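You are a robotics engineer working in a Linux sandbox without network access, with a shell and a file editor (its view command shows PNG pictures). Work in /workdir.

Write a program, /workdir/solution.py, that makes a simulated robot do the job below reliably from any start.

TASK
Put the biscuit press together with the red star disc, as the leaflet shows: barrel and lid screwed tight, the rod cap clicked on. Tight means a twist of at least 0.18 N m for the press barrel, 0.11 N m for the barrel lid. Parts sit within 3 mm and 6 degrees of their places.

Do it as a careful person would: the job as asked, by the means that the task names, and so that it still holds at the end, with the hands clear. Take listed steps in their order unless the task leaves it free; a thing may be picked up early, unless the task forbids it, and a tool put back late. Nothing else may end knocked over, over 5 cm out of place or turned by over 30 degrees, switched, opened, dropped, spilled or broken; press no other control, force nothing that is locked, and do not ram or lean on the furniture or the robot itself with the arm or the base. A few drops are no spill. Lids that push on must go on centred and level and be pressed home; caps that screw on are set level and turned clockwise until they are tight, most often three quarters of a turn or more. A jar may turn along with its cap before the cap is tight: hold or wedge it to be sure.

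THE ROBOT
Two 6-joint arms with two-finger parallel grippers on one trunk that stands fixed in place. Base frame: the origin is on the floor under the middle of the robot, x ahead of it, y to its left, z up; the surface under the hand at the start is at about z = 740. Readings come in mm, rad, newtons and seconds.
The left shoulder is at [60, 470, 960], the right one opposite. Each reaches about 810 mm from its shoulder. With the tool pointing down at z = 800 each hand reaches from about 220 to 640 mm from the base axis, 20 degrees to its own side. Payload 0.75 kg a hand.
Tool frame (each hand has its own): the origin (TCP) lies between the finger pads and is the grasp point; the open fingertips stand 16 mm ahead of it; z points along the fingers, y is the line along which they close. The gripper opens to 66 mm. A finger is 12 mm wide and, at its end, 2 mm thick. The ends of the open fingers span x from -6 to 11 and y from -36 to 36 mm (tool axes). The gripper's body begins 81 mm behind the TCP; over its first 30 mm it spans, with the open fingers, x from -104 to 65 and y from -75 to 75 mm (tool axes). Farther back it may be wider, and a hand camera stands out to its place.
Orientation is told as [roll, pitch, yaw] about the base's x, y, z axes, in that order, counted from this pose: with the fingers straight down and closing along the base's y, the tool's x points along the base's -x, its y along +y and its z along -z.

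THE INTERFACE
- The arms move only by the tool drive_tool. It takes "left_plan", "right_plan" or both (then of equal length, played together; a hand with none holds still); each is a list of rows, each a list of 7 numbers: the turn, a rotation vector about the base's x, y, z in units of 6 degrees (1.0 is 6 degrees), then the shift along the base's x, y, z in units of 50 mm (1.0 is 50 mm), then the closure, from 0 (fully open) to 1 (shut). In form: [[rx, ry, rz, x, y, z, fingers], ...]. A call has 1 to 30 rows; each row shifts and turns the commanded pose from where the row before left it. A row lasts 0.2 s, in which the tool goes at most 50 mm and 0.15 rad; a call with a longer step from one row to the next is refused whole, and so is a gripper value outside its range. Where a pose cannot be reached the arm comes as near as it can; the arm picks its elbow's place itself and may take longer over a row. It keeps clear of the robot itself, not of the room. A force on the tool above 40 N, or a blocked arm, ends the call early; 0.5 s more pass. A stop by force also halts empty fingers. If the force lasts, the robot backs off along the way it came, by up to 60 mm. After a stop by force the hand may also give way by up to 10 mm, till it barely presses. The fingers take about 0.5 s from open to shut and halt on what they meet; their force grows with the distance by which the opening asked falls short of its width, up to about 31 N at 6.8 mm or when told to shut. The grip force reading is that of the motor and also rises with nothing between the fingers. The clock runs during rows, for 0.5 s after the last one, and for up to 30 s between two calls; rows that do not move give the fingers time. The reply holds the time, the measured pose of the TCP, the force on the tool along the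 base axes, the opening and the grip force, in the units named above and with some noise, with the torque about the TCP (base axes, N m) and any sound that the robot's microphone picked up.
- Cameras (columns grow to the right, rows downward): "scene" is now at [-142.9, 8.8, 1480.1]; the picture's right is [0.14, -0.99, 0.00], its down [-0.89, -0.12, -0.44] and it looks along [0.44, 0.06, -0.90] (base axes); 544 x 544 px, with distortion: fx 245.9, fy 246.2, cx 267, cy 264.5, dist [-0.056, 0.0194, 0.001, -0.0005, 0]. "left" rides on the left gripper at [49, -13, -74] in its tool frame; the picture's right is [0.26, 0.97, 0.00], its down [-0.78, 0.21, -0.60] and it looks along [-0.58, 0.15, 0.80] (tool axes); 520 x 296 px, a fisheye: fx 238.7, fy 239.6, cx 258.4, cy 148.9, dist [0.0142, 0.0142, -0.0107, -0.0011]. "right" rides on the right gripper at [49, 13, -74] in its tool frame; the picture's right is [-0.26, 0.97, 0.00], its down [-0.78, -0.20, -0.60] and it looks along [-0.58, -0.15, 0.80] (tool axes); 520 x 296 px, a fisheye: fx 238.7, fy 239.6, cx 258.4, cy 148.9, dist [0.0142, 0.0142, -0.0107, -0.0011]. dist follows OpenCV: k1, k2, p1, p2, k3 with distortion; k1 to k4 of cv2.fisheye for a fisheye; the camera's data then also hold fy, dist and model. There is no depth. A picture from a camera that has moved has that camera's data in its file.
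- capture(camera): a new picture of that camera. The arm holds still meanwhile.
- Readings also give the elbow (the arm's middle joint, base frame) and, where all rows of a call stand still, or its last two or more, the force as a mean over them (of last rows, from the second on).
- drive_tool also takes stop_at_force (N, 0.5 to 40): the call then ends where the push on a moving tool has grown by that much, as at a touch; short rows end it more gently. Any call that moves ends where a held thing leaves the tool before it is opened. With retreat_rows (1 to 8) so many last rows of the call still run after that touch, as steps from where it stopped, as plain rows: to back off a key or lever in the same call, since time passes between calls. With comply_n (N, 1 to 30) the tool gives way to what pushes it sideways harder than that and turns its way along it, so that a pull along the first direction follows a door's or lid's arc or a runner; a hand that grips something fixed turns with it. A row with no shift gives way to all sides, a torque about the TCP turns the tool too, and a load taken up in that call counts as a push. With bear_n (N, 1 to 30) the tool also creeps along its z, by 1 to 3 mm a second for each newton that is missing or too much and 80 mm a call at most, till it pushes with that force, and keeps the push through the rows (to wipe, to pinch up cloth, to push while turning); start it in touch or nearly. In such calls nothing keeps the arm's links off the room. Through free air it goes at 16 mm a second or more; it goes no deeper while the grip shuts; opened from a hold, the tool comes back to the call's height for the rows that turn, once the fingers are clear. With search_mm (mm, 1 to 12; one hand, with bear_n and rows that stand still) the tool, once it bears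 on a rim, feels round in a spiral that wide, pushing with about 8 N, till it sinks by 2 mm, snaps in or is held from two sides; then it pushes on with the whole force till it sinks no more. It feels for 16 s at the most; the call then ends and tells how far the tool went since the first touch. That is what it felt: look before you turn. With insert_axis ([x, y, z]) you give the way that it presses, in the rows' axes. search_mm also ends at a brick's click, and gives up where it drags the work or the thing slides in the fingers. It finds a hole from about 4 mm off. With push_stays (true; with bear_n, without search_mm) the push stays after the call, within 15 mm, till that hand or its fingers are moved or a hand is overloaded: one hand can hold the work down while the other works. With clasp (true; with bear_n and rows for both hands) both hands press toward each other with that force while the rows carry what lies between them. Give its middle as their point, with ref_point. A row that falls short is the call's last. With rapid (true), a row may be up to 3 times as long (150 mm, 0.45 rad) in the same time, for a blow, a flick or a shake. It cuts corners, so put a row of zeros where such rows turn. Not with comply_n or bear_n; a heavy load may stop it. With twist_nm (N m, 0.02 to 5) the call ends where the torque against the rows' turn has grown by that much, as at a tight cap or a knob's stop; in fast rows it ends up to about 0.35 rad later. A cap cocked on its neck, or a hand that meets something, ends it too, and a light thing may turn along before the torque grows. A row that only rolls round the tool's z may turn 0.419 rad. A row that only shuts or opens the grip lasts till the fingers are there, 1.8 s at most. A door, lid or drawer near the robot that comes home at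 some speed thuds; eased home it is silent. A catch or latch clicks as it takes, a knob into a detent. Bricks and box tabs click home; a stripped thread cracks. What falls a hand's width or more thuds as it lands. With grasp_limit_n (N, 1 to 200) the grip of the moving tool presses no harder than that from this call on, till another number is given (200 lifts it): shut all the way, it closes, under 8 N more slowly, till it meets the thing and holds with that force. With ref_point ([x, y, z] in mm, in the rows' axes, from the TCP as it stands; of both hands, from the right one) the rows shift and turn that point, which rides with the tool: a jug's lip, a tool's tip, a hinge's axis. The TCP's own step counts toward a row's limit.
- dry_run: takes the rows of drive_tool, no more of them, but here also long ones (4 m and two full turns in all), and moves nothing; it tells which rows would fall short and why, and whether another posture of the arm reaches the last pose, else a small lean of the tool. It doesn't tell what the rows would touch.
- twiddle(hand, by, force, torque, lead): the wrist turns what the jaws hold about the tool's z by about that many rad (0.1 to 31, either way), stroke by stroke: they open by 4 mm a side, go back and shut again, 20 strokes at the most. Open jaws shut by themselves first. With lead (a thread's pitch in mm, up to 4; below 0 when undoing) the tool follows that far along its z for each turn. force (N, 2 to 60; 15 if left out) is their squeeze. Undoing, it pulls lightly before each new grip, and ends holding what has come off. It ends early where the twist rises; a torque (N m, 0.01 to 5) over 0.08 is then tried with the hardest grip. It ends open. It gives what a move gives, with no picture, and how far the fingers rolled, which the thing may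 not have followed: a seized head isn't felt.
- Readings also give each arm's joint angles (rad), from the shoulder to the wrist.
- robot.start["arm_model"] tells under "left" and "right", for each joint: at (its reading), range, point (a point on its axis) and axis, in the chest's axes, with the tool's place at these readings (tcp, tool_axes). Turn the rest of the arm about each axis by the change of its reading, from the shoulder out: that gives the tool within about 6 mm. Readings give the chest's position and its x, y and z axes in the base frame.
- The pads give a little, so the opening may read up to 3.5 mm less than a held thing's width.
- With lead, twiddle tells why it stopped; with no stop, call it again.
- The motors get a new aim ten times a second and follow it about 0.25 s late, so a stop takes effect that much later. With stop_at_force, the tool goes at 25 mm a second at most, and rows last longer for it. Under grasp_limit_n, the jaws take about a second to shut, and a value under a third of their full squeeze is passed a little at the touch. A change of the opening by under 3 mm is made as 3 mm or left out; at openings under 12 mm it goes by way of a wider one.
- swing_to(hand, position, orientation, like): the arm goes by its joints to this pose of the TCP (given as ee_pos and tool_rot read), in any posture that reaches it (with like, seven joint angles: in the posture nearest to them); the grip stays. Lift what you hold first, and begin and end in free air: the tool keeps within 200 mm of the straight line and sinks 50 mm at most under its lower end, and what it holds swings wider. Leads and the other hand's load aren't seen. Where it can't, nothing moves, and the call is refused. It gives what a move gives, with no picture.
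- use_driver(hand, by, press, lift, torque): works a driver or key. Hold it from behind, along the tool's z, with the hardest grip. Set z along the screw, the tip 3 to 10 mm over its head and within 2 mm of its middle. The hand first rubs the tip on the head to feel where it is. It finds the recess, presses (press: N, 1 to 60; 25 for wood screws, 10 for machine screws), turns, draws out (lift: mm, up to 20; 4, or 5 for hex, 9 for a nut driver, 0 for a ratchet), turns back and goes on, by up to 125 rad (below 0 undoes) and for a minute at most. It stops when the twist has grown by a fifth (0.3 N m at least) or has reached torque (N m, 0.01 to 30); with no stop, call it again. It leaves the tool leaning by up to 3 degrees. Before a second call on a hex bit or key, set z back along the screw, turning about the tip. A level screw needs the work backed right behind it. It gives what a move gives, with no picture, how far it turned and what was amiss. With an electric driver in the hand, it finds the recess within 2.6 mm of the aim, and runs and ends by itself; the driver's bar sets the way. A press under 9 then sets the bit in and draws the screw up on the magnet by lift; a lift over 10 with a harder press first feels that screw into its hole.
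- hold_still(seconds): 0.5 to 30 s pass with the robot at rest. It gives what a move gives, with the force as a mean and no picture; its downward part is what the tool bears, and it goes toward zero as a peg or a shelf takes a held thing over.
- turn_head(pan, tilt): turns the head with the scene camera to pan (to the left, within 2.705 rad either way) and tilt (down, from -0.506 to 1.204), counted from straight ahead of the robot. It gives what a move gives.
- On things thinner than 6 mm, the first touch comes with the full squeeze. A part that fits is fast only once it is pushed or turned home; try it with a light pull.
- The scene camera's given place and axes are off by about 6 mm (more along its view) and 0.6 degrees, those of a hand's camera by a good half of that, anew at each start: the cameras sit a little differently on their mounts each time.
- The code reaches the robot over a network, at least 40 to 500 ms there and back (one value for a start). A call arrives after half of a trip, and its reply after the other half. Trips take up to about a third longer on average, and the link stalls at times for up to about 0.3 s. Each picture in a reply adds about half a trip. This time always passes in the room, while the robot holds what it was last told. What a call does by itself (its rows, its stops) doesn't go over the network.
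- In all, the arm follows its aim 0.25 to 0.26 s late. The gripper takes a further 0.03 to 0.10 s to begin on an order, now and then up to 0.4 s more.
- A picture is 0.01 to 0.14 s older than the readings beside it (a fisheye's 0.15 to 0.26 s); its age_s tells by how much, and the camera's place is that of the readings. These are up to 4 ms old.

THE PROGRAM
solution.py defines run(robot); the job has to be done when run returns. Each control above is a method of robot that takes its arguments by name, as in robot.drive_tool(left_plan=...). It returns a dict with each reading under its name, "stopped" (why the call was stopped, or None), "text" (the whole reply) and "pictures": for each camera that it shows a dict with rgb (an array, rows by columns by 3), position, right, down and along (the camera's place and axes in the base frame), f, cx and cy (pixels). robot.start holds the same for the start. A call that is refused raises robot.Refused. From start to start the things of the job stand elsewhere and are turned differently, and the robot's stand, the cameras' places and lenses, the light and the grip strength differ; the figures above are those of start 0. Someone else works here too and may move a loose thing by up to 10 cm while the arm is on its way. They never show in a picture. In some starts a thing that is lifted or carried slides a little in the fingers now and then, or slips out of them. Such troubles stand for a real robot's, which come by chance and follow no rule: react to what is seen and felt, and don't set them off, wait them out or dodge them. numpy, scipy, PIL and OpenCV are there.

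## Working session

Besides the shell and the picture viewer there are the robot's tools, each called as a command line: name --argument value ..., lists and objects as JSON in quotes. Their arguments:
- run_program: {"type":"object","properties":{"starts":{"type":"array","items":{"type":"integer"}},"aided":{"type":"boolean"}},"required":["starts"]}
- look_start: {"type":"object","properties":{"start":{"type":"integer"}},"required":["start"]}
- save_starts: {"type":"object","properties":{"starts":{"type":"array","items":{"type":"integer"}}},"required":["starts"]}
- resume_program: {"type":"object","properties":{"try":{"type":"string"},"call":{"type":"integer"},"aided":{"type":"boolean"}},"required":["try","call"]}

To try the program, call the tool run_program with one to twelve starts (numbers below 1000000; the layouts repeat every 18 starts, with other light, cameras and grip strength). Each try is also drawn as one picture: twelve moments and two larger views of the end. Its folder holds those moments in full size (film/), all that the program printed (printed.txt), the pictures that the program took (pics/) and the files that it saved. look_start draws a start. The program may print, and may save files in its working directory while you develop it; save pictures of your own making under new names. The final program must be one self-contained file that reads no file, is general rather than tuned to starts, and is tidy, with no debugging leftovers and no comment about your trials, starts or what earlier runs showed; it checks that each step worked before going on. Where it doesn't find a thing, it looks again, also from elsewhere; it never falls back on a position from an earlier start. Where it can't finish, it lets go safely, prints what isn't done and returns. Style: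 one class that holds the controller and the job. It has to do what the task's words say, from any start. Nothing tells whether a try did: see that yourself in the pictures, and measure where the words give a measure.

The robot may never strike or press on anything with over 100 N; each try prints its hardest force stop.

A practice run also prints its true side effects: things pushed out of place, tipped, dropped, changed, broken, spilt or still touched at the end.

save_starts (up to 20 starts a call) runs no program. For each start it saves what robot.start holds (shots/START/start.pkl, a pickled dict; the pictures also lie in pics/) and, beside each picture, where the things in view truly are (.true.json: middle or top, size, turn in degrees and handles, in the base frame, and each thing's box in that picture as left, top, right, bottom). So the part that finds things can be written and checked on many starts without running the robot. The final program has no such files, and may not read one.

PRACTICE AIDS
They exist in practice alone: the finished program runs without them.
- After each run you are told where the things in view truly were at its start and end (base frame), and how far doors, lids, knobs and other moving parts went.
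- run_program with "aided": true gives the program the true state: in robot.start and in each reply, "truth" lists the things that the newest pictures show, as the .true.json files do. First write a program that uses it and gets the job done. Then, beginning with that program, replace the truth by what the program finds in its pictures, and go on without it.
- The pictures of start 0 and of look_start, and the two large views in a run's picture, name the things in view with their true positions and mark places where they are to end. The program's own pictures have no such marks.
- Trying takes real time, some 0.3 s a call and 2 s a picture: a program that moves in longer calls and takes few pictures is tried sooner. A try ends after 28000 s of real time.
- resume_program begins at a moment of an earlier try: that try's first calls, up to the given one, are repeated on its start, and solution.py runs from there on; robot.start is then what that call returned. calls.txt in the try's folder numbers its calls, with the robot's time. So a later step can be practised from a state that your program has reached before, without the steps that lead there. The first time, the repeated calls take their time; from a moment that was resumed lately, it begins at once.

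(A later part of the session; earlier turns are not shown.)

```bash
cd /workdir; cat src/c_find.py
```

```text
    # ---- Finding

    def map_table(self):
        """Finds the leaflet, and the table between it and the boards, in the scene camera's picture."""
        picture = develop(self.robot.capture(camera="scene")["pictures"]["scene"])
        pixels = project(picture, carry(inverse(picture.given), GROUND))
        classes = colour_classes(picture, table_colour(picture))
        taken = blur(sample(classes["table"] * (picture.smooth[..., 0] < 240), pixels), 4) < 0.5
        taken = cv2.morphologyEx(taken.astype(np.uint8), cv2.MORPH_CLOSE, np.ones((7, 7)))
        self.bare_table = 1 - grown(cv2.morphologyEx(taken, cv2.MORPH_OPEN, np.ones((61, 61))), 2)
        paper = sample(classes["white"], pixels)
        grid = np.stack(np.meshgrid(*[np.arange(-260, 261, CELL)] * 2, [0], indexing="ij"), -1)[:, :, 0]
        best = (0.5, None)
        for yaw in np.arange(-30, 31, 2) * DEG:
            depth, side, _ = np.moveaxis(grid @ turn(yaw * UP), -1, 0)
            low, side = (depth > 0) & (depth < 40), np.abs(side)
            zones = [(1.0, low & (side < 205)), (-0.7, (depth < 0) & (depth > -20) & (side < 205)),
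                     (0.3, low & (side > 180) & (side < 210)), (-0.6, low & (side > 215) & (side < 245))]
            merit = cv2.filter2D(paper, -1, sum(weight * zone / zone.sum() for weight, zone in zones),
                                 borderType=cv2.BORDER_CONSTANT)
            foot = GROUND.reshape(-1, 3)[merit.argmax()]
            best = max(best, (merit.max(), pose(turn(yaw * UP), foot)), key=lambda option: option[0])
        if best[1] is not None:
            self.put("leaflet", None, best[1], np.diag([18, 12, 3, 1 * DEG, 1 * DEG, 2 * DEG])**2)

    def open_ground(self):
        """The mask of the ground that is within reach and not behind the leaflet."""
        mask = np.min([spacing_from(arm.shoulder) for arm in self.arms.values()], 0) < 720
        if "leaflet" in self.bodies:
            depth, side, _ = np.moveaxis(carry(inverse(self.where("leaflet")), GROUND), -1, 0)
            mask &= (depth < 30) | (np.abs(side) > 200 + 0.15 * depth)
        return mask

    def colours(self, picture):
        if picture.classes is None:
            if picture.hand not in self.table_colours:
                self.table_colours[picture.hand] = table_colour(picture)
            picture.classes = colour_classes(picture, self.table_colours[picture.hand])
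        return picture.classes

    def unclaimed(self, picture, name):
        """The mask of the pixels that show neither a hand nor another part."""
        pieces = [corners for corners, _ in self.blockers(name, picture.camera, picture.hand)[1]]
        for other in (self.bodies.keys() & PROFILES.keys()) - {name}:
            pieces += part_pieces(other, self.relative(other, picture.camera)[0])
        return 1 - grown(cover(picture, pieces), 1)

    def candidates(self, picture, free, name):
        """Points on the sight lines to the patches that may be a part's mark, the likeliest first."""
        mark, classes, points = MARKS[name], self.colours(picture), GROUND + 18 * UP
        pixels = project(picture, carry(inverse(self.where(picture.camera)), points))
        colour, radius, around = mark.colour, mark.radius, classes["table"] + classes["wood"]
        if name == "grip":
            colour, radius, around = "hole", 4, 0.45 * classes["wood"]
        patch, around = (sample(plan * free.astype(np.float32), pixels, cv2.BORDER_CONSTANT)
                         for plan in (classes[colour], around))
        response = blur(patch, 0.55 * radius) - blur(patch, 1.3 * radius)
        response *= ramp(blur(around, 2 * radius), 0.15, 0.4) * self.open_ground() * in_picture(picture, pixels)
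        peaks = (response > 0.08) & (response == cv2.dilate(response, np.ones((9, 9))))
        return points[peaks][np.argsort(-response[peaks])[:4]]

    def evidence(self, picture, free, name, fit):
        """How well a fit and the picture explain each other; nothing if the colours are wrong."""
        if (fit is None or fit.merit < 0.35
                or in_picture(picture, project(picture, carry(fit.pose, SKINS[name]))).mean() < 0.8):
            return 0
        mark, classes = MARKS[name], self.colours(picture)
        patch = cover(picture, [carry(fit.pose, drum(mark.radius, mark.low, mark.high))]) > 0
        whole = cover(picture, part_pieces(name, fit.pose))
        around = grown(whole, 5) > grown(whole, 2)
        own, ground = classes[mark.colour], classes["table"] + classes["wood"]
        if (free[whole > 0].mean() < 0.75 or ground[around].mean() < 0.33
                or (own * free)[patch].mean() < mark.share or name == "cap" and own[around].mean() > 0.25):
            return 0
        facing = (fit.normals @ circle(1, 0)[:6, :2].T)**4
        if (fit.support @ facing / facing.sum(0)).min() < 0.66 * fit.score and name != "rod":
            return 0  # it is borne out by edges of one direction only
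        drawn = np.zeros_like(whole)
        drawn[tuple(fit.pixels.round().astype(int).T[::-1])] = 1
        edges = picture.edges * grown(whole, 2) * free
        explained = (edges * grown(drawn, 1)).sum() / edges.sum()
        upright = (self.where(picture.camera) @ fit.pose)[2, 2] > np.cos(10 * DEG)
        return (fit.merit + 0.04 * upright) * fit.count / (fit.count + 30) * (0.4 + explained)

    def detect(self, picture, name, least=LEAST_EVIDENCE):
        """Looks all over a picture for a part that lies loose, in any way that it may lie."""
        mark, camera, free = MARKS[name], self.where(picture.camera), self.unclaimed(picture, name)
        height = mark.high if name == "grip" else (mark.low + mark.high) / 2
        spread = slack(5, 5, 3 if len(mark.tilts) == 1 else 8, height)
        best = None
        for point in self.candidates(picture, free, name):
            ray = unit(point - camera[:3, 3])
            for axis in resting_axes(mark.tilts):
                guess = pose(align(UP, axis)) @ shift(z=-height)
                rise = BOARD_Z - carry(guess, SKINS[name])[:, 2].min() - camera[2, 3]
                guess = shift(*(camera[:3, 3] + ray * rise / ray[2])) @ guess
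                along = np.r_[ray @ guess[:3, :3], 0, 0, 0]
                fit = self.match(picture, name, inverse(camera) @ guess, spread + 12**2 * np.outer(along, along))
                evidence = self.evidence(picture, free, name, fit)
                if evidence > least:
                    best, least = fit, evidence
            if best and least > SURE_EVIDENCE:
                break
        self.last_fit = best
        if best:
            self.enter(picture, name, best)
            self.bodies[name].evidence = least
        return best is not None

    def enter(self, picture, name, fit):
        """Takes in a part that was detected, afresh unless it lies as it was thought to."""
        found = self.where(picture.camera) @ fit.pose
        if name in self.bodies and self.bodies[name].parent is None:
            known = self.where(name)
            if np.linalg.norm((found - known)[:3, 3]) < 40 and angle(found[:3, 2], known[:3, 2]) < 12 * DEG:
                spin = pose(align(known[:3, 2], found[:3, 2]) @ known[:3, :3], found[:3, 3])
                change = adjoint(inverse(found) @ spin)
                fit.pose, fit.information = fit.pose @ inverse(found) @ spin, change.T @ fit.information @ change
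                if self.fuse(picture, name, fit):
                    return
                found = spin
        self.put(name, None, found, slack(60, 60, 30), STANDING if name == "racked rod" else None)
        self.fuse(picture, name, fit)
        self.settle(name)

    def scan(self, hand, names):
        """Checks the named parts in a new picture, and looks for better places for those in doubt."""
        picture = self.take_picture(hand)
        for name in [name for name in names if name in self.bodies]:
            fit = self.track(picture, name)
            evidence = self.evidence(picture, self.unclaimed(picture, name), name, fit)
            if evidence > LEAST_EVIDENCE and self.fuse(picture, name, fit):
                self.bodies[name].evidence = max(evidence, self.bodies[name].evidence) + 0.05
        for name in names:
            if self.certainty(name) < SURE_EVIDENCE:
                self.detect(picture, name, max(self.certainty(name), LEAST_EVIDENCE))
        if "leaflet" in self.bodies:
            free = 1 - grown(1 - self.unclaimed(picture, "leaflet"), 4)
            picture.maps = [maps * free for maps in picture.maps]
            self.sight_edges(picture, "leaflet", 5, 2 * DEG)

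    def certainty(self, name):
        return self.bodies[name].evidence if name in self.bodies else 0

    def settle(self, name):
        """Tells the filter that a part rests on the table or a board; the ring and the rod stand upright."""
        part = self.where(name)
        floor, doubt = {"ring": (TABLE_Z, 1), "racked rod": (BOARD_Z, 1)}.get(name, (BOARD_Z + 5 * ("disc" in name), 5))
        resting = shift(z=floor - carry(part, SKINS[name])[:, 2].min()) @ part
        row = np.r_[part[2, :3], 0, 0, 0] / doubt
        information = np.outer(row, row)
        if len(MARKS[name].tilts) == 1 and part[2, 2] > np.cos(12 * DEG):
            resting = pose(align(part[:3, 2], UP) @ part[:3, :3], (*part[:2, 3], floor))
            information[3:5, 3:5] += np.eye(2) / (0.4 * doubt * DEG)**2
        self.correct(name, None, resting, information)

    def overviews(self):
        """Brings the hands in turn to poses from which they overlook the table."""
        for x, y, lean in SURVEY:
            for hand in HANDS:
                side = np.sign(self.arms[hand].shoulder[1])
                tool = pose(turn([0, -lean * DEG, 0]) @ TOOL_DOWN, (x, y * side, 1000))
                q, cost = self.rate_poses(hand, tool[None, None], OPEN, self.obstacles(hand, other_arm=False))
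                if np.isfinite(cost[0]) and not self.riders(hand):
                    self.make_room(hand, tool[:3, 3])
                    self.set_fingers(hand, OPEN)
                    self.travel(hand, q[0])
                    yield hand

    def survey(self):
        """Calibrates the cameras, maps the table and finds the parts."""
        for hand in HANDS:
            self.set_fingers(hand, OPEN)
            self.sight_edges(self.take_picture(hand), hand, 0.25, 0.2 * DEG)
            self.swing_by_robot(hand, self.home(hand))
        self.map_table()
        for count, hand in enumerate(self.overviews()):
            self.scan(hand, AT_THE_START)
            if count >= 3 and min(map(self.certainty, AT_THE_START)) > LEAST_EVIDENCE + 0.05:
                break

    def views_of(self, point, distances):
        """Brings a free hand to look down on a point from several sides."""
        free = [hand for hand in HANDS if not self.riders(hand)]
        hand = min(free, key=lambda side: np.linalg.norm(self.where(side)[:3, 3] - point))
        self.make_room(hand, point)
        x, y, _ = self.arms[hand].shoulder - point
        for aside in (0, 55 * DEG, -55 * DEG):
            if self.watch(hand, point, np.arctan2(y, x) + aside, 2, distances, (0, 12, 24)):
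                yield hand

    def find_loose(self, name):
        """Looks for a part round its last place, and then all over the table."""
        views = self.overviews()
        self.base_placed &= name != self.base
        if name in self.bodies:
            self.attach(name, None)
            self.bodies[name].play = STANDING if name == "racked rod" else free_play(name)
            views = chain(self.views_of(np.r_[self.middle(name)[:2], BOARD_Z], (290, 330)), views)
        for hand in views:
            self.scan(hand, [name])
            if self.certainty(name) > GOOD_EVIDENCE:
                return
        if not self.certainty(name):
            raise RuntimeError(f"the {name} can't be found")

    def seat(self, name, local, doubt):
        """Tells the filter that a part is on the press, at a pose whose height is known to `doubt`."""
        self.put(name, self.base, local, 6 * SEATS[name].play + slack(0, doubt, 0), SEATS[name].play)
        self.bodies[name].evidence = SURE_EVIDENCE

    def find_on_press(self, name):
        """Looks for a part on the press: where it should be, else wherever it may have come to rest there."""
        body = self.bodies[name]
        guesses = [(body.local, LEAST_SCORE + 0.05)] if body.parent == self.base else []
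        guesses += [(shift(z=z), GOOD_SCORE) for z in np.arange(SEATS[name].low + 3, SEATS[name].entry + 8, 9)]
        point, last = carry(self.where(self.base) @ guesses[0][0], UP[None] * HEIGHT[name] / 2)[0], self.where(name)
        near = [hand for hand in HANDS if np.linalg.norm(self.where(hand + " camera")[:3, 3] - point) < 270]
        near.sort(key=lambda hand: np.linalg.norm(self.where(hand)[:3, 3] - point))
        press_seen = False
        for hand in chain(near, self.views_of(point, (190, 220, 250))):
            picture, fits = self.take_picture(hand), []
            press_seen |= bool(self.observe(picture, self.base))
            for guess, least in guesses:
                self.seat(name, guess, 2.5)
                fit = self.track(picture, name)
                if fit and fit.count > 50 and fit.score > least:
                    fits.append((fit.merit - least, guess, fit))
                    if least < GOOD_SCORE and fit.score > GOOD_SCORE + 0.05:
                        break
            if fits and press_seen:
                _, guess, fit = max(fits, key=lambda option: option[0])
                self.seat(name, guess, 2.5)
                if self.fuse(picture, name, fit):
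                    return True
            self.put(name, None, last, free_play(name))
        if not press_seen:
            self.doubt(self.base, "has gone")
        return False

    def locate(self, name):
        """Looks for a part unless its place is well known."""
        if self.certainty(name) > GOOD_EVIDENCE:
            return
        near = name in SEATS and name in self.bodies and np.linalg.norm(self.relative(name, self.base)[0][:2, 3]) < 40
        if not (near and self.find_on_press(name)):
            self.find_loose(name)

    def doubt(self, name, trouble):
        """Gives up on the present attempt; the part will be looked for in the next."""
        self.bodies[name].evidence = 0
        raise RuntimeError(f"the {name} {trouble}")

    def free_spot(self, radius, cost, ignore):
        """The spot of least cost among those with bare table all round; the ignored parts are about to move."""
        bare = self.bare_table.copy()
        for name in (self.bodies.keys() & PROFILES.keys()) - set(ignore):
            shadow = (carry(self.where(name), SKINS[name]) - GROUND[0, 0])[:, 1::-1] / CELL
            cv2.fillConvexPoly(bare, cv2.convexHull(shadow.astype(np.int32)), 0)
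        room = CELL * cv2.distanceTransform(np.pad(bare, 1), cv2.DIST_L2, 5)[1:-1, 1:-1]
        cost = cost + 3 * np.maximum(radius + 30 - room, 0) + 20 * np.maximum(radius + 12 - room, 0)
        return GROUND.reshape(-1, 3)[cost.argmin()]
```

```bash
cd /workdir; cat src/d_motion.py src/e_plan.py
```

```text
    # ---- Motion

    def send(self, hand, rows):
        for first in range(0, len(rows), 30):
            self.read(self.robot.drive_tool(**{hand + "_plan": rows[first:first + 30]}))
            if self.reply["stopped"]:
                break
        return self.reply["stopped"]

    def aim_along(self, hand, aims):
        """Moves the joints' aims through the given ones, a row for each."""
        arm = self.arms[hand]
        poses = forward(arm.shoulder, np.array([arm.aim, *aims]))
        rows = []
        for a, b in zip(poses, poses[1:]):
            spin, step = turn_vector(b[:3, :3] @ a[:3, :3].T), b[:3, 3] - a[:3, 3]
            count = int(max(np.linalg.norm(spin) / 0.145, np.linalg.norm(step) / 48)) + 1
            rows += [[*(spin / (6 * DEG * count)).tolist(), *(step / (50 * count)).tolist(), arm.closure]] * count
        stopped = self.send(hand, rows)
        arm.aim = arm.q + arm.bias if stopped else aims[-1]
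        return stopped

    def drive(self, hand, path, touching=False, load=0.0):
        """Leads the joints along a path of readings, aiming ahead by what their friction takes up.

        In free air the aim returns to the middle of the dead band at the end, so the arm can't creep.
        """
        arm = self.arms[hand]
        path = np.vstack([arm.q, path])
        bands = dead_band(arm.shoulder, path)
        leads = [np.clip(arm.aim - arm.q - arm.bias, -bands[0], bands[0])]
        for step, band in zip(np.diff(path, axis=0), bands[1:]):
            leads.append(np.where(np.abs(step) > 2e-4, np.sign(step) * band, leads[-1]))
        aims = list(path + arm.bias + np.array([leads[1], *leads[1:]]) + load)
        aims += [aims[-1]] * 2 + [aims[-1] if touching else path[-1] + arm.bias]
        stopped = self.aim_along(hand, aims)
        if not stopped and not touching:
            lag = aims[-2] - arm.q
            moved = (np.abs(arm.q - path[0]) > 2e-3) & ((arm.q - path[0]) * leads[-1] > 0)
            bias = lag - np.where(moved, leads[-1], np.clip(lag - arm.bias, -bands[-1], bands[-1]))
            gain = np.where(moved & (np.abs(path[-1] - path[0]).max() < 0.15), 0.4, 1)
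            bias = arm.bias + gain * (bias - arm.bias)
            arm.bias = np.clip(bias, SAG - 0.035, SAG + 0.035)
            arm.aim = arm.aim + arm.bias - bias
        return stopped

    def relax(self, hand):
        """Takes the load off a hand that presses on something."""
        arm = self.arms[hand]
        self.aim_along(hand, np.linspace(arm.aim, arm.q + arm.bias, 4)[1:])

    def rates(self, hand, point):
        """3 x 6: how a point that rides with the tool moves for a turn of each joint."""
        return (adjoint(shift(*-point)) @ self.frame(hand)[1][:, self.arms[hand].at][:, :6])[:3]

    def share(self, hand, point):
        """How far each joint's aim must lead it for a push of one newton straight down at a point."""
        return -self.rates(hand, point)[2] * 1e-3 / STIFFNESS

    def push(self, hand):
        return self.reply[hand + "_ft_force"][2]

    def press(self, hand, point, force, lowest):
        """Presses straight down at a point, each joint by its share, until the tool sinks to a height."""
        arm = self.arms[hand]
        share = self.share(hand, point)
        for _ in range(12):
            missing = force - self.push(hand)
            if missing < 0.1 * force or self.where(hand)[2, 3] < lowest:
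                break
            aim = arm.aim + share * min(missing, 10 if self.push(hand) < 18 else 5)
            if self.aim_along(hand, [(arm.aim + aim) / 2] + [aim] * 4):
                break

    def postures(self, hand, tools):
        """The joint readings (..., 2, 6) that bring the tool to true poses, and how well they suit."""
        arm = self.arms[hand]
        true = solve_arm(arm.shoulder, tools)
        q = true - arm.error[:6]
        wrist = tools[..., :3, 3] - HAND_LENGTH * tools[..., :3, 2] - arm.shoulder
        span = np.linalg.norm(wrist, axis=-1)[..., None]
        room = np.minimum(q - JOINT_LOW, JOINT_HIGH - q).min(-1)
        bend = np.abs(true[..., 4])
        cost = (np.maximum(span - 550, 0) / 25)**2 + (np.maximum(0.5 - bend, 0) / 0.15)**2
        cost += (np.maximum(0.35 - room, 0) / 0.2)**2 + 0.25 * np.maximum(np.abs(q[..., 3]) - 1, 0)**2
        cramped = np.linalg.norm(wrist[..., :2], axis=-1)[..., None] < 170
        return q, np.where((span > 597) | (room < 0.06) | (bend < 0.12) | cramped, np.inf, cost)

    def nearest_posture(self, hand, tool, near):
        both = self.postures(hand, tool)[0]
        both += 2 * np.pi * np.round((near - both) / (2 * np.pi))
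        return both[np.abs(both - near).sum(1).argmin()]

    def line(self, hand, target, speed=10.0, touching=False, load=0.0):
        """Moves the tool straight to a true pose, by `speed` mm a row."""
        arm, start = self.arms[hand], self.where(hand)
        gap = difference(start, target)
        count = int(max(np.linalg.norm(gap[:3]), 100 * np.linalg.norm(gap[3:])) / speed) + 1
        path = [arm.q]
        for share in np.arange(1, count + 1) / count:
            path.append(self.nearest_posture(hand, start @ nudge(share * gap), path[-1] + arm.error[6:])
                        - arm.error[6:])
        return self.drive(hand, np.clip(path[1:], JOINT_LOW, JOINT_HIGH), touching, load)

    def trim(self, hand, target, point, tolerance, height_weight=0.4):
        """Takes out what is left between tool and target at a point of the tool, by few joints."""
        arm = self.arms[hand]
        weights = np.array([1, 1, height_weight, 25, 25, 8])
        for _ in range(8):
            tool, twists = self.frame(hand)
            here, there = carry(tool, point[None])[0], carry(target, point[None])[0]
            gap = weights * np.r_[there - here, turn_vector(target[:3, :3] @ tool[:3, :3].T)]
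            if np.linalg.norm(gap[:2]) < tolerance and np.linalg.norm(gap[2:]) < tolerance + 0.5:
                return
            rates = weights[:, None] * (adjoint(shift(*-here)) @ twists[:, arm.at][:, :6])
            for joints in ([3, 4], [0, 3, 4, 5], [0, 1, 3, 4, 5], [0, 2, 3, 4, 5], list(range(6))):
                step = np.zeros(6)
                step[joints] = np.linalg.lstsq(rates[:, joints], gap, rcond=None)[0]
                left = gap - rates @ step
                if np.linalg.norm(left[:2]) < tolerance / 2 and np.linalg.norm(left[2:]) < tolerance + 0.3:
                    break
            step *= np.abs(step) > 7e-4
            self.drive(hand, np.clip(arm.q + step * min(1, 0.1 / (np.abs(step).max() + 1e-9)),
                                     JOINT_LOW, JOINT_HIGH))

    def swing(self, hand, q):
        """Goes by the joints; the robot's own swing takes the wrist through its straight posture."""
        arm = self.arms[hand]
        path = np.linspace(arm.q, q, int(np.abs(q - arm.q).max() / 0.06) + 2)[1:]
        straight = np.flatnonzero(np.abs(path[:, 4]) < 0.15)
        if len(straight):
            if straight[0]:
                self.drive(hand, path[:straight[0]])
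            last = min(straight[-1] + 1, len(path) - 1)
            for i in [*range(straight[0] + 6, last, 6), last]:
                self.swing_by_robot(hand, path[i])
            path = path[last:]
        return self.drive(hand, path)

    def swing_by_robot(self, hand, q):
        arm = self.arms[hand]
        q = q + arm.bias
        tool = forward(arm.shoulder, q)
        orientation = Rotation.from_matrix(tool[:3, :3] @ TOOL_DOWN).as_euler("xyz")
        self.read(self.robot.swing_to(hand=hand, position=tool[:3, 3].tolist(), orientation=orientation.tolist(),
                                      like=np.insert(q * arm.signs, 2, 0).tolist()))
        arm.aim = q

    def set_fingers(self, hand, width):
        arm, closure = self.arms[hand], float(np.clip(1 - width / OPEN, 0, 1))
        if closure != arm.closure:
            arm.closure = closure
            self.send(hand, [[0.0] * 6 + [closure]] * 3)

    # ---- Planning

    def obstacles(self, hand, ignore=(), other_arm=True, drop=0.0):
        """Points on everything that a hand has to keep clear of; the other hand is about to go down by `drop`."""
        ignore = {hand, *self.riders(hand), *ignore}
        points = [carry(self.where(name), SKINS[name]) for name, body in self.bodies.items()
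                  if name in SKINS and not {name, body.parent} & ignore]
        points.append(np.linspace((PLATE_X, -600, PLATE_Z), (PLATE_X, 600, PLATE_Z), 120))
        if other_arm:
            arm = self.arms[OTHER[hand]]
            for corners in hand_pieces(arm.width):
                edges = np.linspace(corners[:, None], corners[None], 5).reshape(-1, 3)
                edges = carry(self.where(OTHER[hand]), np.unique(edges.round(), axis=0))
                points += [edges - UP * depth for depth in np.linspace(0, drop, 1 + int(np.ceil(drop / 35)))]
            elbow, wrist, _, _ = links(arm.shoulder, arm.q)
            points += [np.linspace(elbow, wrist, 10) + 45 * way for way in np.vstack([np.eye(3), -np.eye(3)])]
        return np.vstack(points)

    def clearance(self, tools, width, points, load=None, floor=BOARD_Z):
        """The least gap at each tool pose; the hand's body has to keep 10 mm more than the fingers."""
        pieces = hand_pieces(width) + ([] if load is None else [load])
        gaps = np.full(len(tools), 60.0)
        for i, corners in enumerate(pieces):
            extra = 10 if 2 <= i < 2 + len(HAND_BOXES) else 0
            placed = carry(tools, corners)
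            gaps = np.minimum(gaps, placed[..., 2].min(1) - (BOARD_Z if extra else floor) - extra)
            gaps = np.minimum(gaps, np.maximum(placed[..., 0] - PLATE_X, placed[..., 2] - PLATE_Z).min(1) - 10)
            planes = np.unique(ConvexHull(corners).equations.round(3), axis=0).astype(np.float32)
            for k in np.flatnonzero(gaps > -5):
                near = points[((points > placed[k].min(0) - 40) & (points < placed[k].max(0) + 40)).all(1)]
                if len(near):
                    local = (near - tools[k, :3, 3]) @ tools[k, :3, :3]
                    gaps[k] = min(gaps[k], (local @ planes[:, :3].T + planes[:, 3]).max(1).min() - extra)
        return gaps

    def load(self, hand):
        for name in self.riders(hand):
            return carry(self.bodies[name].local, drum(RADIUS[name], 0, HEIGHT[name]))

    def home(self, hand):
        side = np.sign(self.arms[hand].shoulder[1])
        return np.array([-side * 0.5, -0.55, 2.1, 0.0, 1.45, 0.0])

    def route(self, hand, goal):
        """The postures on a way to a goal that is clear of everything known, or None."""
        arm = self.arms[hand]
        points, load = self.obstacles(hand), self.load(hand)

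        def gaps(path):
            return self.clearance(forward(arm.shoulder, path + arm.error[:6]), arm.width, points, load)

        def raised(q, rise):
            tool = forward(arm.shoulder, q + arm.error[:6])
            inward = unit((arm.shoulder - tool[:3, 3]) * (1, 1, 0))
            lifted = self.nearest_posture(hand, shift(*(rise * (UP + 0.35 * inward))) @ tool, q)
            return np.clip(lifted, JOINT_LOW, JOINT_HIGH)

        routes = [[]] + [route for rise in (40, 90, 150) for route in (
            [raised(arm.q, rise)], [raised(goal, rise)], [raised(arm.q, rise), raised(goal, rise)])]
        for _ in range(40):
            middle = raised(arm.q + (goal - arm.q) * self.random.random(6), 80)
            middle[:3] += (self.home(hand) - middle)[:3] * self.random.random(3)
            routes.append([raised(arm.q, 60 * self.random.random()), middle,
                           raised(goal, 60 * self.random.random())])
        ends = gaps(np.array([arm.q, goal]))
        best = (-np.inf, None)
        for route in routes:
            stops = [arm.q, *route, goal]
            path = np.vstack([np.linspace(a, b, int(np.abs((b - a) * (3, 3, 3, 1.5, 1.5, 1)).max() / 0.12) + 2)
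                              for a, b in zip(stops, stops[1:])])
            tips = forward(arm.shoulder, path)[:, :3, 3]
            needed = np.minimum(np.min([ends[i] - 1 + 0.15 * np.linalg.norm(tips - tips[-i], axis=1)
                                        for i in (0, 1)], axis=0), 20)
            best = max(best, ((gaps(path) - needed).min(), stops[1:]), key=lambda option: option[0])
            if best[0] > 0:
                break
        return best[1] if best[0] > -10 else None

    def follow(self, hand, route):
        if route is None:
            raise RuntimeError(f"there is no clear way for the {hand} hand")
        for q in route:
            if self.swing(hand, q):
                raise RuntimeError(f"the {hand} arm was stopped on its way")

    def travel(self, hand, goal):
        self.follow(hand, self.route(hand, goal))

    def park(self, hand):
        if np.abs(self.arms[hand].q - self.home(hand))[:3].max() > 0.1:
            self.travel(hand, np.r_[self.home(hand)[:5], np.clip(self.arms[hand].q[5], -0.5, 0.5)])

    def make_room(self, hand, point):
        other = OTHER[hand]
        if np.linalg.norm((self.where(other)[:3, 3] - point)[:2]) < 330:
            self.park(other)

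    def rate_poses(self, hand, stages, width, points, floor=BOARD_Z):
        """Costs of short moves, each given as its tool poses (stage, move, 4, 4), and their first postures."""
        q, cost = self.postures(hand, stages)
        cost = cost.max(0) + np.where(np.abs(np.diff(q, axis=0)).max((0, 3), initial=0) > 1.2, np.inf, 0)
        cost += 0.1 * np.abs(q[0] - self.arms[hand].q)[..., 3:].sum(-1)
        q, cost = q[0, np.arange(len(cost)), cost.argmin(1)], cost.min(1)
        for tools in stages[::-1]:
            live = np.flatnonzero(np.isfinite(cost))
            gaps = self.clearance(tools[live], width, points, floor=floor)
            cost[live] += np.where(gaps < 0, np.inf, 4 * np.exp(-np.abs(gaps) / 4)) / len(stages)
        return q, cost

    def watch(self, hand, target, bearing, weight, distances=(135, 165, 200, 250), leans=(10, 22, 34, 46, 58),
              drop=0.0):
        """Brings a hand's camera to look at a point from about a bearing, past the other hand; False if it can't."""
        way, lean, distance = (grid.ravel() for grid in np.meshgrid(
            np.arange(0, 360, 12) * DEG, np.array(leans) * DEG, distances))
        camera = self.bodies[hand + " camera"].local[:3, 3]
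        sight = unit([-0.45, -camera[1] / 110, 0.89])
        rotation = turn(way[:, None] * UP) @ TOOL_DOWN @ turn(lean[:, None] * (0, -1, 0))
        tools = pose(rotation, target) @ pose(position=-camera - distance[:, None] * sight)
        eyes = carry(tools, camera[None])[:, 0]
        q, cost = self.rate_poses(hand, tools[None], OPEN + 24, self.obstacles(hand, drop=drop))
        cost += (distance / 110)**2 + ((lean - np.mean(leans) * DEG) / (25 * DEG))**2
        cost += 20 * (eyes[:, 0] < PLATE_X + 10)
        cost += weight * angle((eyes - target)[:, :2], (np.cos(bearing), np.sin(bearing)))**2
        for corners in hand_pieces(self.arms[OTHER[hand]].width)[2:]:
            cost += 20 * behind_piece(carry(self.where(OTHER[hand]), corners), eyes, target, 8)
        self.set_fingers(hand, OPEN)
        for _ in range(4):
            best = cost.argmin()
            route = self.route(hand, q[best]) if np.isfinite(cost[best]) else None
            if route is not None:
                self.follow(hand, route)
                return True
            cost[np.linalg.norm(eyes - eyes[best], axis=1) < 50] = np.inf
        return False
```

```bash
cd /workdir; cat src/f_job.py
```

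```text
    # ---- Handling

    def holder(self, name):
        parent = self.bodies[name].parent if name in self.bodies else None
        return parent if parent in HANDS else None

    def around(self, hand, name, place):
        """The obstacles to putting a part at a place; the press is none if that is where it goes."""
        onto_press = np.linalg.norm((place - self.where(self.base))[:2, 3]) < 15
        return self.obstacles(hand, [name] + [self.base] * int(onto_press), other_arm=False)

    def plan_grasp(self, name, holds, places, part=None):
        """Picks hand, hold and opening so that the part can be taken and brought to the poses `places`."""
        part = self.where(name) if part is None else part
        floor = min(BOARD_Z, carry(part, SKINS[name])[:, 2].min())
        options = []
        for hand, (rank, hold) in product(HANDS, enumerate(holds)):
            if self.riders(hand) not in ([], [name]):
                continue
            spin, lean = (grid.ravel() for grid in np.meshgrid(SPINS, np.array(hold.leans) * DEG))
            grasps = grasp_pose(hold, spin, lean)
            cost = 0.4 * np.arange(len(hold.leans)) + (4 if name == "rod" else 0.5) * rank
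            if len(places):
                stages = np.array([place @ grasps for place in places])
                there = self.rate_poses(hand, stages, 2 * hold.radius + 10, self.around(hand, name, places[-1]),
                                        TABLE_Z - 3)[1]
                cost += there.reshape(len(hold.leans), -1).min(1)
            cost = np.repeat(cost, len(SPINS))
            stages = np.array([part @ grasps @ shift(z=-back) for back in (hold.standoff + 30, hold.standoff, 0)])
            points = self.obstacles(hand, [name], other_arm=False)
            for width, penalty in ((min(OPEN, 2 * hold.radius + 20), 0), (2 * hold.radius + 9, 1.5)):
                q, here = self.rate_poses(hand, stages, width, points, floor)
                best = (cost + here).argmin()
                options.append(Record(cost=(cost + here)[best] + penalty, hand=hand, q=q[best], width=width,
                                      tool=part @ grasps[best], lean=lean[best], hold=hold))
        return min(options, key=lambda option: option.cost)

    def plan_carry(self, hand, name, places):
        """The posture, and its cost, for bringing a held part to the poses `places`, turned about its axis at will."""
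        spins = pose(turn(SPINS[:, None] * UP))
        stages = np.array([place @ spins @ inverse(self.bodies[name].local) for place in places])
        q, cost = self.rate_poses(hand, stages, self.arms[hand].width + 6, self.around(hand, name, places[-1]),
                                  TABLE_Z - 6)
        cost += 0.3 * q[:, 5]**2
        return Record(cost=cost.min(), q=q[cost.argmin()])

    def grasp_target(self, name, plan):
        """The planned grasp, brought onto the part's latest pose."""
        part = self.where(name)
        closing = part[:3, :3].T @ plan.tool[:3, 1]
        return part @ grasp_pose(plan.hold, np.array(np.arctan2(-closing[0], closing[1])), plan.lean)

    def recognise(self, hand, name, afresh=False):
        """Looks at a part, and at what it sits on, from near. Afresh, every way that it may lie is tried."""
        picture, parent = self.take_picture(hand), self.bodies[name].parent
        if parent is not None:
            self.observe(picture, parent)
        elif afresh and len(MARKS[name].tilts) > 1:
            tracked = self.evidence(picture, self.unclaimed(picture, name), name, self.track(picture, name))
            if self.detect(picture, name, max(tracked + 0.03, LEAST_EVIDENCE)):
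                return True
        return self.observe(picture, name)

    def approach(self, name, holds, places):
        """Brings the open fingers round a part, guided by the hand's camera."""
        for _ in range(4):
            plan = self.plan_grasp(name, holds, places)
            if not np.isfinite(plan.cost):
                raise RuntimeError(f"the {name} can't be taken as it lies")
            hand, hold, before = plan.hand, plan.hold, self.where(name)
            self.make_room(hand, plan.tool[:3, 3])
            self.set_fingers(hand, OPEN)
            self.travel(hand, plan.q)
            if not self.recognise(hand, name, afresh=True):
                self.doubt(name, "isn't where it was seen")
            now = self.where(name)
            if np.linalg.norm((now - before)[:3, 3]) < 20 and angle(now[:3, 2], before[:3, 2]) < 9 * DEG:
                break
        else:
            self.doubt(name, "doesn't lie still")
        self.line(hand, self.grasp_target(name, plan) @ shift(z=-hold.standoff))
        if not self.recognise(hand, name):
            self.line(hand, self.where(hand) @ shift(z=-30))
            self.doubt(name, "isn't where it was seen")
        self.set_fingers(hand, plan.width)
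        target = self.grasp_target(name, plan)
        self.trim(hand, target @ shift(z=-hold.standoff), hold.point, 1.5)
        self.line(hand, target @ shift(z=-1), speed=5)
        self.recognise(hand, name)
        self.trim(hand, self.grasp_target(name, plan), hold.point, 0.7, 1.1 if hold.point[2] > 13 else 0.7)
        self.arms[hand].hold = hold
        return hand

    def grip(self, hand, name):
        """Shuts the fingers on a part, which they draw to their middle. It can still slide and swivel there."""
        body, hold = self.bodies[name], self.arms[hand].hold
        self.attach(name, hand)
        self.set_fingers(hand, 0)
        self.check_hold(hand, name)
        self.loosen(name, slack(1, 0.7, 2, hold.height))
        centre = carry(body.local, hold.height * UP[None])[0] * (1, 0, 1)
        axis = body.local[:3, 2]
        pinched = pose(align(axis, unit(axis * (1, 0, 1))) @ body.local[:3, :3], centre) @ shift(z=-hold.height)
        closing = pinched[1, :3]
        rows = np.array([np.r_[closing, 0, 0, 0] / 0.5, np.r_[0, 0, 0, np.cross(UP, closing)] / (1 * DEG)])
        rows = rows @ adjoint(shift(z=-hold.height))
        self.correct(name, hand, pinched, rows.T @ rows)
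        body.play = spread_at(inverse(body.local) @ shift(*hold.point), [1, 0.2, 1.3, 0.4 * DEG, 2 * DEG, 0.4 * DEG])

    def check_hold(self, hand, name):
        """Ends the attempt if the fingers' opening says that they don't hold the part; it is taken to have fallen."""
        if abs(self.arms[hand].width - 2 * self.arms[hand].hold.radius + 1.5) > 3.5:
            self.let_go(hand, None, back=25)
            if self.bodies[name].parent is None:
                part = self.where(name)
                self.bodies[name].local = shift(z=min(0, BOARD_Z - carry(part, SKINS[name])[:, 2].min())) @ part
            self.doubt(name, "isn't between the fingers")

    def let_go(self, hand, parent, back=45.0, opening=10.0):
        """Opens a little and draws the fingers back."""
        self.relax(hand)
        for name in self.riders(hand):
            self.attach(name, parent)
            self.bodies[name].play = free_play(name)
            self.loosen(name, slack(1, 1, 1))
        self.set_fingers(hand, self.arms[hand].width + opening)
        self.line(hand, self.where(hand) @ shift(z=-back), speed=6)

    def lift(self, hand, name):
        """Grips a part and lifts it clear of what it lies on or in, unless it is on its way into the press."""
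        on_press = name in self.riders(self.base)
        self.grip(hand, name)
        if not self.entered(name):
            rise = SEATS[name].entry + 15 - self.height_of(name) if on_press else 45 if name == "rod" else 30
            self.line(hand, shift(z=rise) @ self.where(hand), speed=6)
            self.check_hold(hand, name)
        self.look(hand, [name])
        return hand

    def take(self, name, places):
        """Gets a part into a hand in such a way that it can be brought to the poses `places`."""
        for _ in range(3):
            hand = self.holder(name)
            if hand is None:
                self.locate(name)
                if np.isfinite(self.plan_grasp(name, HOLDS[name], places).cost):
                    hand = self.lift(self.approach(name, HOLDS[name], places), name)
            if hand is not None:
                self.check_hold(hand, name)
                if (any(self.arms[hand].hold is hold for hold in HOLDS[name])
                        and np.isfinite(self.plan_carry(hand, name, places).cost)):
                    return hand
            self.restage(name, places)
        raise RuntimeError(f"the {name} can't be taken in a way that suits")

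    def restage(self, name, places):
        """Takes a part in any way, and puts it down at a spot from which it can be brought to `places`."""
        hand, options = self.holder(name), []
        cost = 0.2 * spacing_from(self.middle(name)) + 3 * np.maximum(330 - GROUND[..., 0], 0)
        cost += 3 * np.maximum(170 - spacing_from(self.middle(self.base)), 0) * (name != self.base)
        for arm in self.arms.values():
            spot = self.free_spot(np.hypot(RADIUS[name], HEIGHT[name] / 2),
                                  cost + np.abs(spacing_from(arm.shoulder) - 380), [name])
            for rest in resting_poses(name, spot):
                way = [shift(z=35) @ rest, rest]
                onward = self.plan_grasp(name, HOLDS[name], places, rest).cost + 2 * (rest[2, 2] < 0.5)
                if np.isfinite(onward):
                    plan = self.plan_carry(hand, name, way) if hand else self.plan_grasp(name, SPARE_HOLDS[name], way)
                    options.append((onward + plan.cost, way))
        cost, way = min(options, key=lambda option: option[0], default=(np.inf, None))
        if not np.isfinite(cost):
            self.doubt(name, "can't be moved as it lies")
        self.set_down(hand or self.lift(self.approach(name, SPARE_HOLDS[name], way), name), name, way)

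    def carry_to(self, hand, name, places):
        plan = self.plan_carry(hand, name, places)
        if not np.isfinite(plan.cost):
            raise RuntimeError(f"the {name} can't be brought to its place as it is held")
        self.make_room(hand, places[0][:3, 3])
        self.travel(hand, plan.q)
        self.check_hold(hand, name)

    def tool_for(self, hand, name, place):
        """The tool pose that brings a held part onto the axis and height of `place` with the least turn."""
        part = self.where(name)
        goal = pose(align(part[:3, 2], place[:3, 2]) @ part[:3, :3], place[:3, 3])
        return goal @ inverse(self.bodies[name].local)

    def set_down(self, hand, name, way):
        """Puts a held part on the table, at the last of the poses `way`."""
        self.carry_to(hand, name, way)
        self.look(hand, [name])
        above = self.tool_for(hand, name, shift(z=8) @ way[-1])
        self.line(hand, above)
        self.trim(hand, above, self.arms[hand].hold.point, 1.2)
        self.line(hand, shift(z=-12) @ above, speed=2.5, touching=True)
        self.let_go(hand, None)
        self.loosen(name, slack(2, 2, 3))
        if not self.look(hand, [name])[name]:
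            self.doubt(name, "didn't stay where it was put")
        self.bodies[name].evidence = SURE_EVIDENCE

    # ---- Fitting

    def level(self, height, guide=None):
        """The pose on a guide's axis, or the press's, at a height above the press's foot."""
        axis = self.where(guide or self.base)
        return axis @ shift(z=(carry(self.where(self.base), height * UP[None])[0] - axis[:3, 3]) @ axis[:3, 2])

    def height_of(self, name):
        return self.relative(name, self.base)[0][2, 3]

    def entered(self, name, off=7.0, tilt=12 * DEG):
        """Whether a part is on the press's axis and has begun to go in."""
        part = self.relative(name, self.base)[0]
        return (name in SEATS and np.linalg.norm(part[:2, 3]) < off and part[2, 2] > np.cos(tilt)
                and SEATS[name].low - 5 < part[2, 3] < SEATS[name].entry - 2)

    def seated(self, name):
        seat = SEATS[name]
        return self.entered(name, 4.0, seat.lean) and seat.low < self.height_of(name) < seat.high

    def way_in(self, name):
        return [self.level(SEATS[name].entry + 18), self.level(SEATS[name].end)]

    def supervise(self, hand, name, bearing):
        """Sets the other hand's camera on the place where a held part goes in."""
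        point = self.level(min(SEATS[name].entry, self.height_of(name)))[:3, 3]
        side = np.sign(self.arms[OTHER[hand]].shoulder[1])
        self.watch(OTHER[hand], point, side * bearing, 25, drop=max(self.height_of(name) - SEATS[name].end, 0))

    def line_up(self, hand, name, guide, mouth, aside, tolerance):
        """Holds a part just over a mouth, from where the shoulder alone takes it in; both cameras check."""
        names = [*self.stack(), name]
        foot = self.bodies[name].local[:3, 3]
        for _ in range(5):
            self.check_hold(hand, name)
            views = [self.look(side, names) for side in (OTHER[hand], hand)]
            for needed in (self.base, name):
                if not any(view[needed] for view in views):
                    self.doubt(needed, "doesn't show")
            entry = self.level(mouth, guide) @ shift(*aside)
            way = self.rates(hand, entry[:3, 3])[:, 1]
            hover = shift(*(HOVER * way / way[2])) @ entry
            miss = inverse(hover) @ self.where(name)
            self.trace('miss', miss[:3, 3], angle(miss[:3, 2], UP) / DEG)
            off = np.linalg.norm(miss[:2, 3])
            if off < tolerance and abs(miss[2, 3]) < 1.5 and miss[2, 2] > np.cos(1.5 * DEG):
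                return
            target = self.tool_for(hand, name, hover)
            if miss[2, 3] > 5:
                if off > 2:
                    self.line(hand, shift(z=miss[2, 3] - 2) @ target, speed=4)
                self.line(hand, shift(z=1.5) @ target, speed=5)
            self.trim(hand, target, foot, tolerance)
            if off < 1.5 and abs(miss[2, 3]) < 3:
                return

    def feed(self, hand, name, guide, mouth, depth, tolerance, force=0.0):
        """Gets a held part `depth` deep into a narrow mouth, trying round about while it is held up."""
        arm = self.arms[hand]
        if self.height_of(name) < mouth - depth - 1:
            return
        for count, aside in enumerate(SEARCH):
            if count % 2:
                self.supervise(hand, name, BEARINGS[count // 2 % 3])
            self.line_up(hand, name, guide, mouth, aside * tolerance, tolerance)
            rate = -self.rates(hand, self.where(name)[:3, 3])[2, 1]
            for extra in (1, 3):
                step = (self.height_of(name) - mouth + depth + extra) / rate
                self.drive(hand, arm.q + np.outer([0.5, 1], [0, step, 0, 0, 0, 0]), touching=True)
                self.trace('sank', name, mouth, self.relative(name, self.base)[0][:3, 3], self.reply[hand + "_ft_force"], self.true(name, "ring"))
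                if self.height_of(name) < mouth - depth:
                    return
            if force:
                lowest = self.where(hand)[2, 3] - (self.height_of(name) - mouth + depth)
                self.press(hand, self.where(name)[:3, 3], force, lowest)
                self.trace('pressed', name, mouth, self.relative(name, self.base)[0][:3, 3], self.reply[hand + "_ft_force"], self.true(name, "ring"))
                if self.height_of(name) < mouth - depth:
                    return
                self.relax(hand)
            self.drive(hand, [arm.q - [0, (mouth + HOVER - min(self.height_of(name), mouth)) / rate, 0, 0, 0, 0]])
        raise RuntimeError(f"the {name} doesn't go in")

    def lower(self, hand, name, guide, height, force=0.0):
        """Lowers a held part along its guide in stages, until it is at a height or held up against a force."""
        load, step = min(max(self.push(hand) - 3, 0), force), 12
        for _ in range(40):
            self.check_hold(hand, name)
            before = self.height_of(name)
            if before < height + 1.5:
                break
            stage = max(height, before - step)
            stopped = self.line(hand, self.tool_for(hand, name, self.level(stage, guide)), speed=4, touching=True,
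                                load=load * self.share(hand, self.where(name)[:3, 3]))
            self.trace('lowered', name, stage, load, self.relative(name, self.base)[0][:3, 3], self.reply[hand + "_ft_force"], self.true(name, "ring"))
            now = self.height_of(name)
            if stopped or now > before - 1.5 and (load >= force or self.push(hand) > force):
                break
            load = np.clip(load + 0.45 * (now - stage), 0, force)
            step = 12 if self.push(hand) < 19 else 6

    def bring(self, name):
        """Fetches a part and holds it over the press, seen from two sides by the other hand; None if it sits already."""
        hand = self.holder(name)
        if hand is None or not self.entered(name):
            self.place_press()
        if hand is None:
            self.locate(name)
            if self.seated(name):
                return None
        places = self.way_in(name)
        hand = self.take(name, places)
        if not self.entered(name):
            self.carry_to(hand, name, places)
        self.supervise(hand, name, BEARINGS[1])
        self.look(OTHER[hand], [*self.stack(), name])
        self.supervise(hand, name, BEARINGS[2])
        return hand

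    def release(self, hand, name, height, **how):
        """Lets go of a part on the press, and checks that it comes to sit at about a height.

        One that is held up well above its place is drawn back instead.
        """
        seat = SEATS[name]
        if name not in ("disc", "piston") and self.holder(name) and self.height_of(name) > seat.high + 2:
            self.relax(hand)
            self.line(hand, shift(z=seat.entry + 12 - self.height_of(name)) @ self.where(hand), speed=4)
            raise RuntimeError(f"the {name} is held up")
        self.let_go(hand, self.base, **how)
        self.put(name, self.base, shift(z=height), seat.play)
        self.locate(name)
        self.look(OTHER[hand], self.stack())
        self.trace('confirm', name, height, self.relative(name, self.base)[0][:3, 3], angle(self.relative(name, self.base)[0][:3, 2], UP) / DEG)
        if not self.seated(name):
            raise RuntimeError(f"the {name} doesn't sit right")

    def screw(self, name, torque, height):
        """Turns a part clockwise, stroke by stroke, until it takes a torque, and checks that it is down at a height.

        The hand's push holds the press on the table. It is raised as long as the press turns along too early.
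        """
        self.seat(name, shift(z=self.height_of(name)), 1.5)
        hold = SCREWING_HOLDS[name]
        hand = self.approach(name, [hold], [])
        arm, force, twists = self.arms[hand], 10.0, [0.0] * 3
        for _ in range(9):
            self.drive(hand, np.linspace(arm.q, np.r_[arm.q[:5], -STROKE], 12)[1:])
            self.look(hand, self.stack())
            target = self.grasp_target(name, Record(tool=self.where(hand), hold=hold, lean=0.0))
            self.trim(hand, target, hold.point, 0.8)
            lowest = self.where(hand)[2, 3] - 9
            self.set_fingers(hand, 0)
            self.check_hold(hand, name)
            tight = False
            while arm.q[5] < STROKE - 0.2 and not tight and len(twists) < 150:
                self.press(hand, self.where(name)[:3, 3], force, lowest)
                roll = 0.2 if twists[-1] > 0.11 else min(1.1, STROKE - arm.q[5])
                self.aim_along(hand, [arm.aim + [0, 0, 0, 0, 0, roll]] * 3)
                twists.append(self.reply[hand + "_ft_torque"][2])
                self.trace('turned', arm.q[5], twists[-1], (arm.aim - arm.q - arm.bias)[5] * 1e3, self.reply[hand + "_ee_pos"], self.reply[hand + "_ft_force"], self.true(name, "ring"))
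                tight = min(twists[-3:]) > 0.11 and np.mean(twists[-3:]) > torque
                if 0.11 < twists[-1] < torque + 0.02:
                    force = min(force + 3, 27)
            self.loosen(self.base, slack(3, 0, 0))
            if tight:
                self.release(hand, name, height, back=hold.standoff)
                if abs(self.height_of(name) - height) < 3:
                    return
                break
            self.relax(hand)
            self.set_fingers(hand, OPEN)
            self.loosen(name, slack(0.2, 2, 0))
        raise RuntimeError(f"the {name} isn't screwed home")
```

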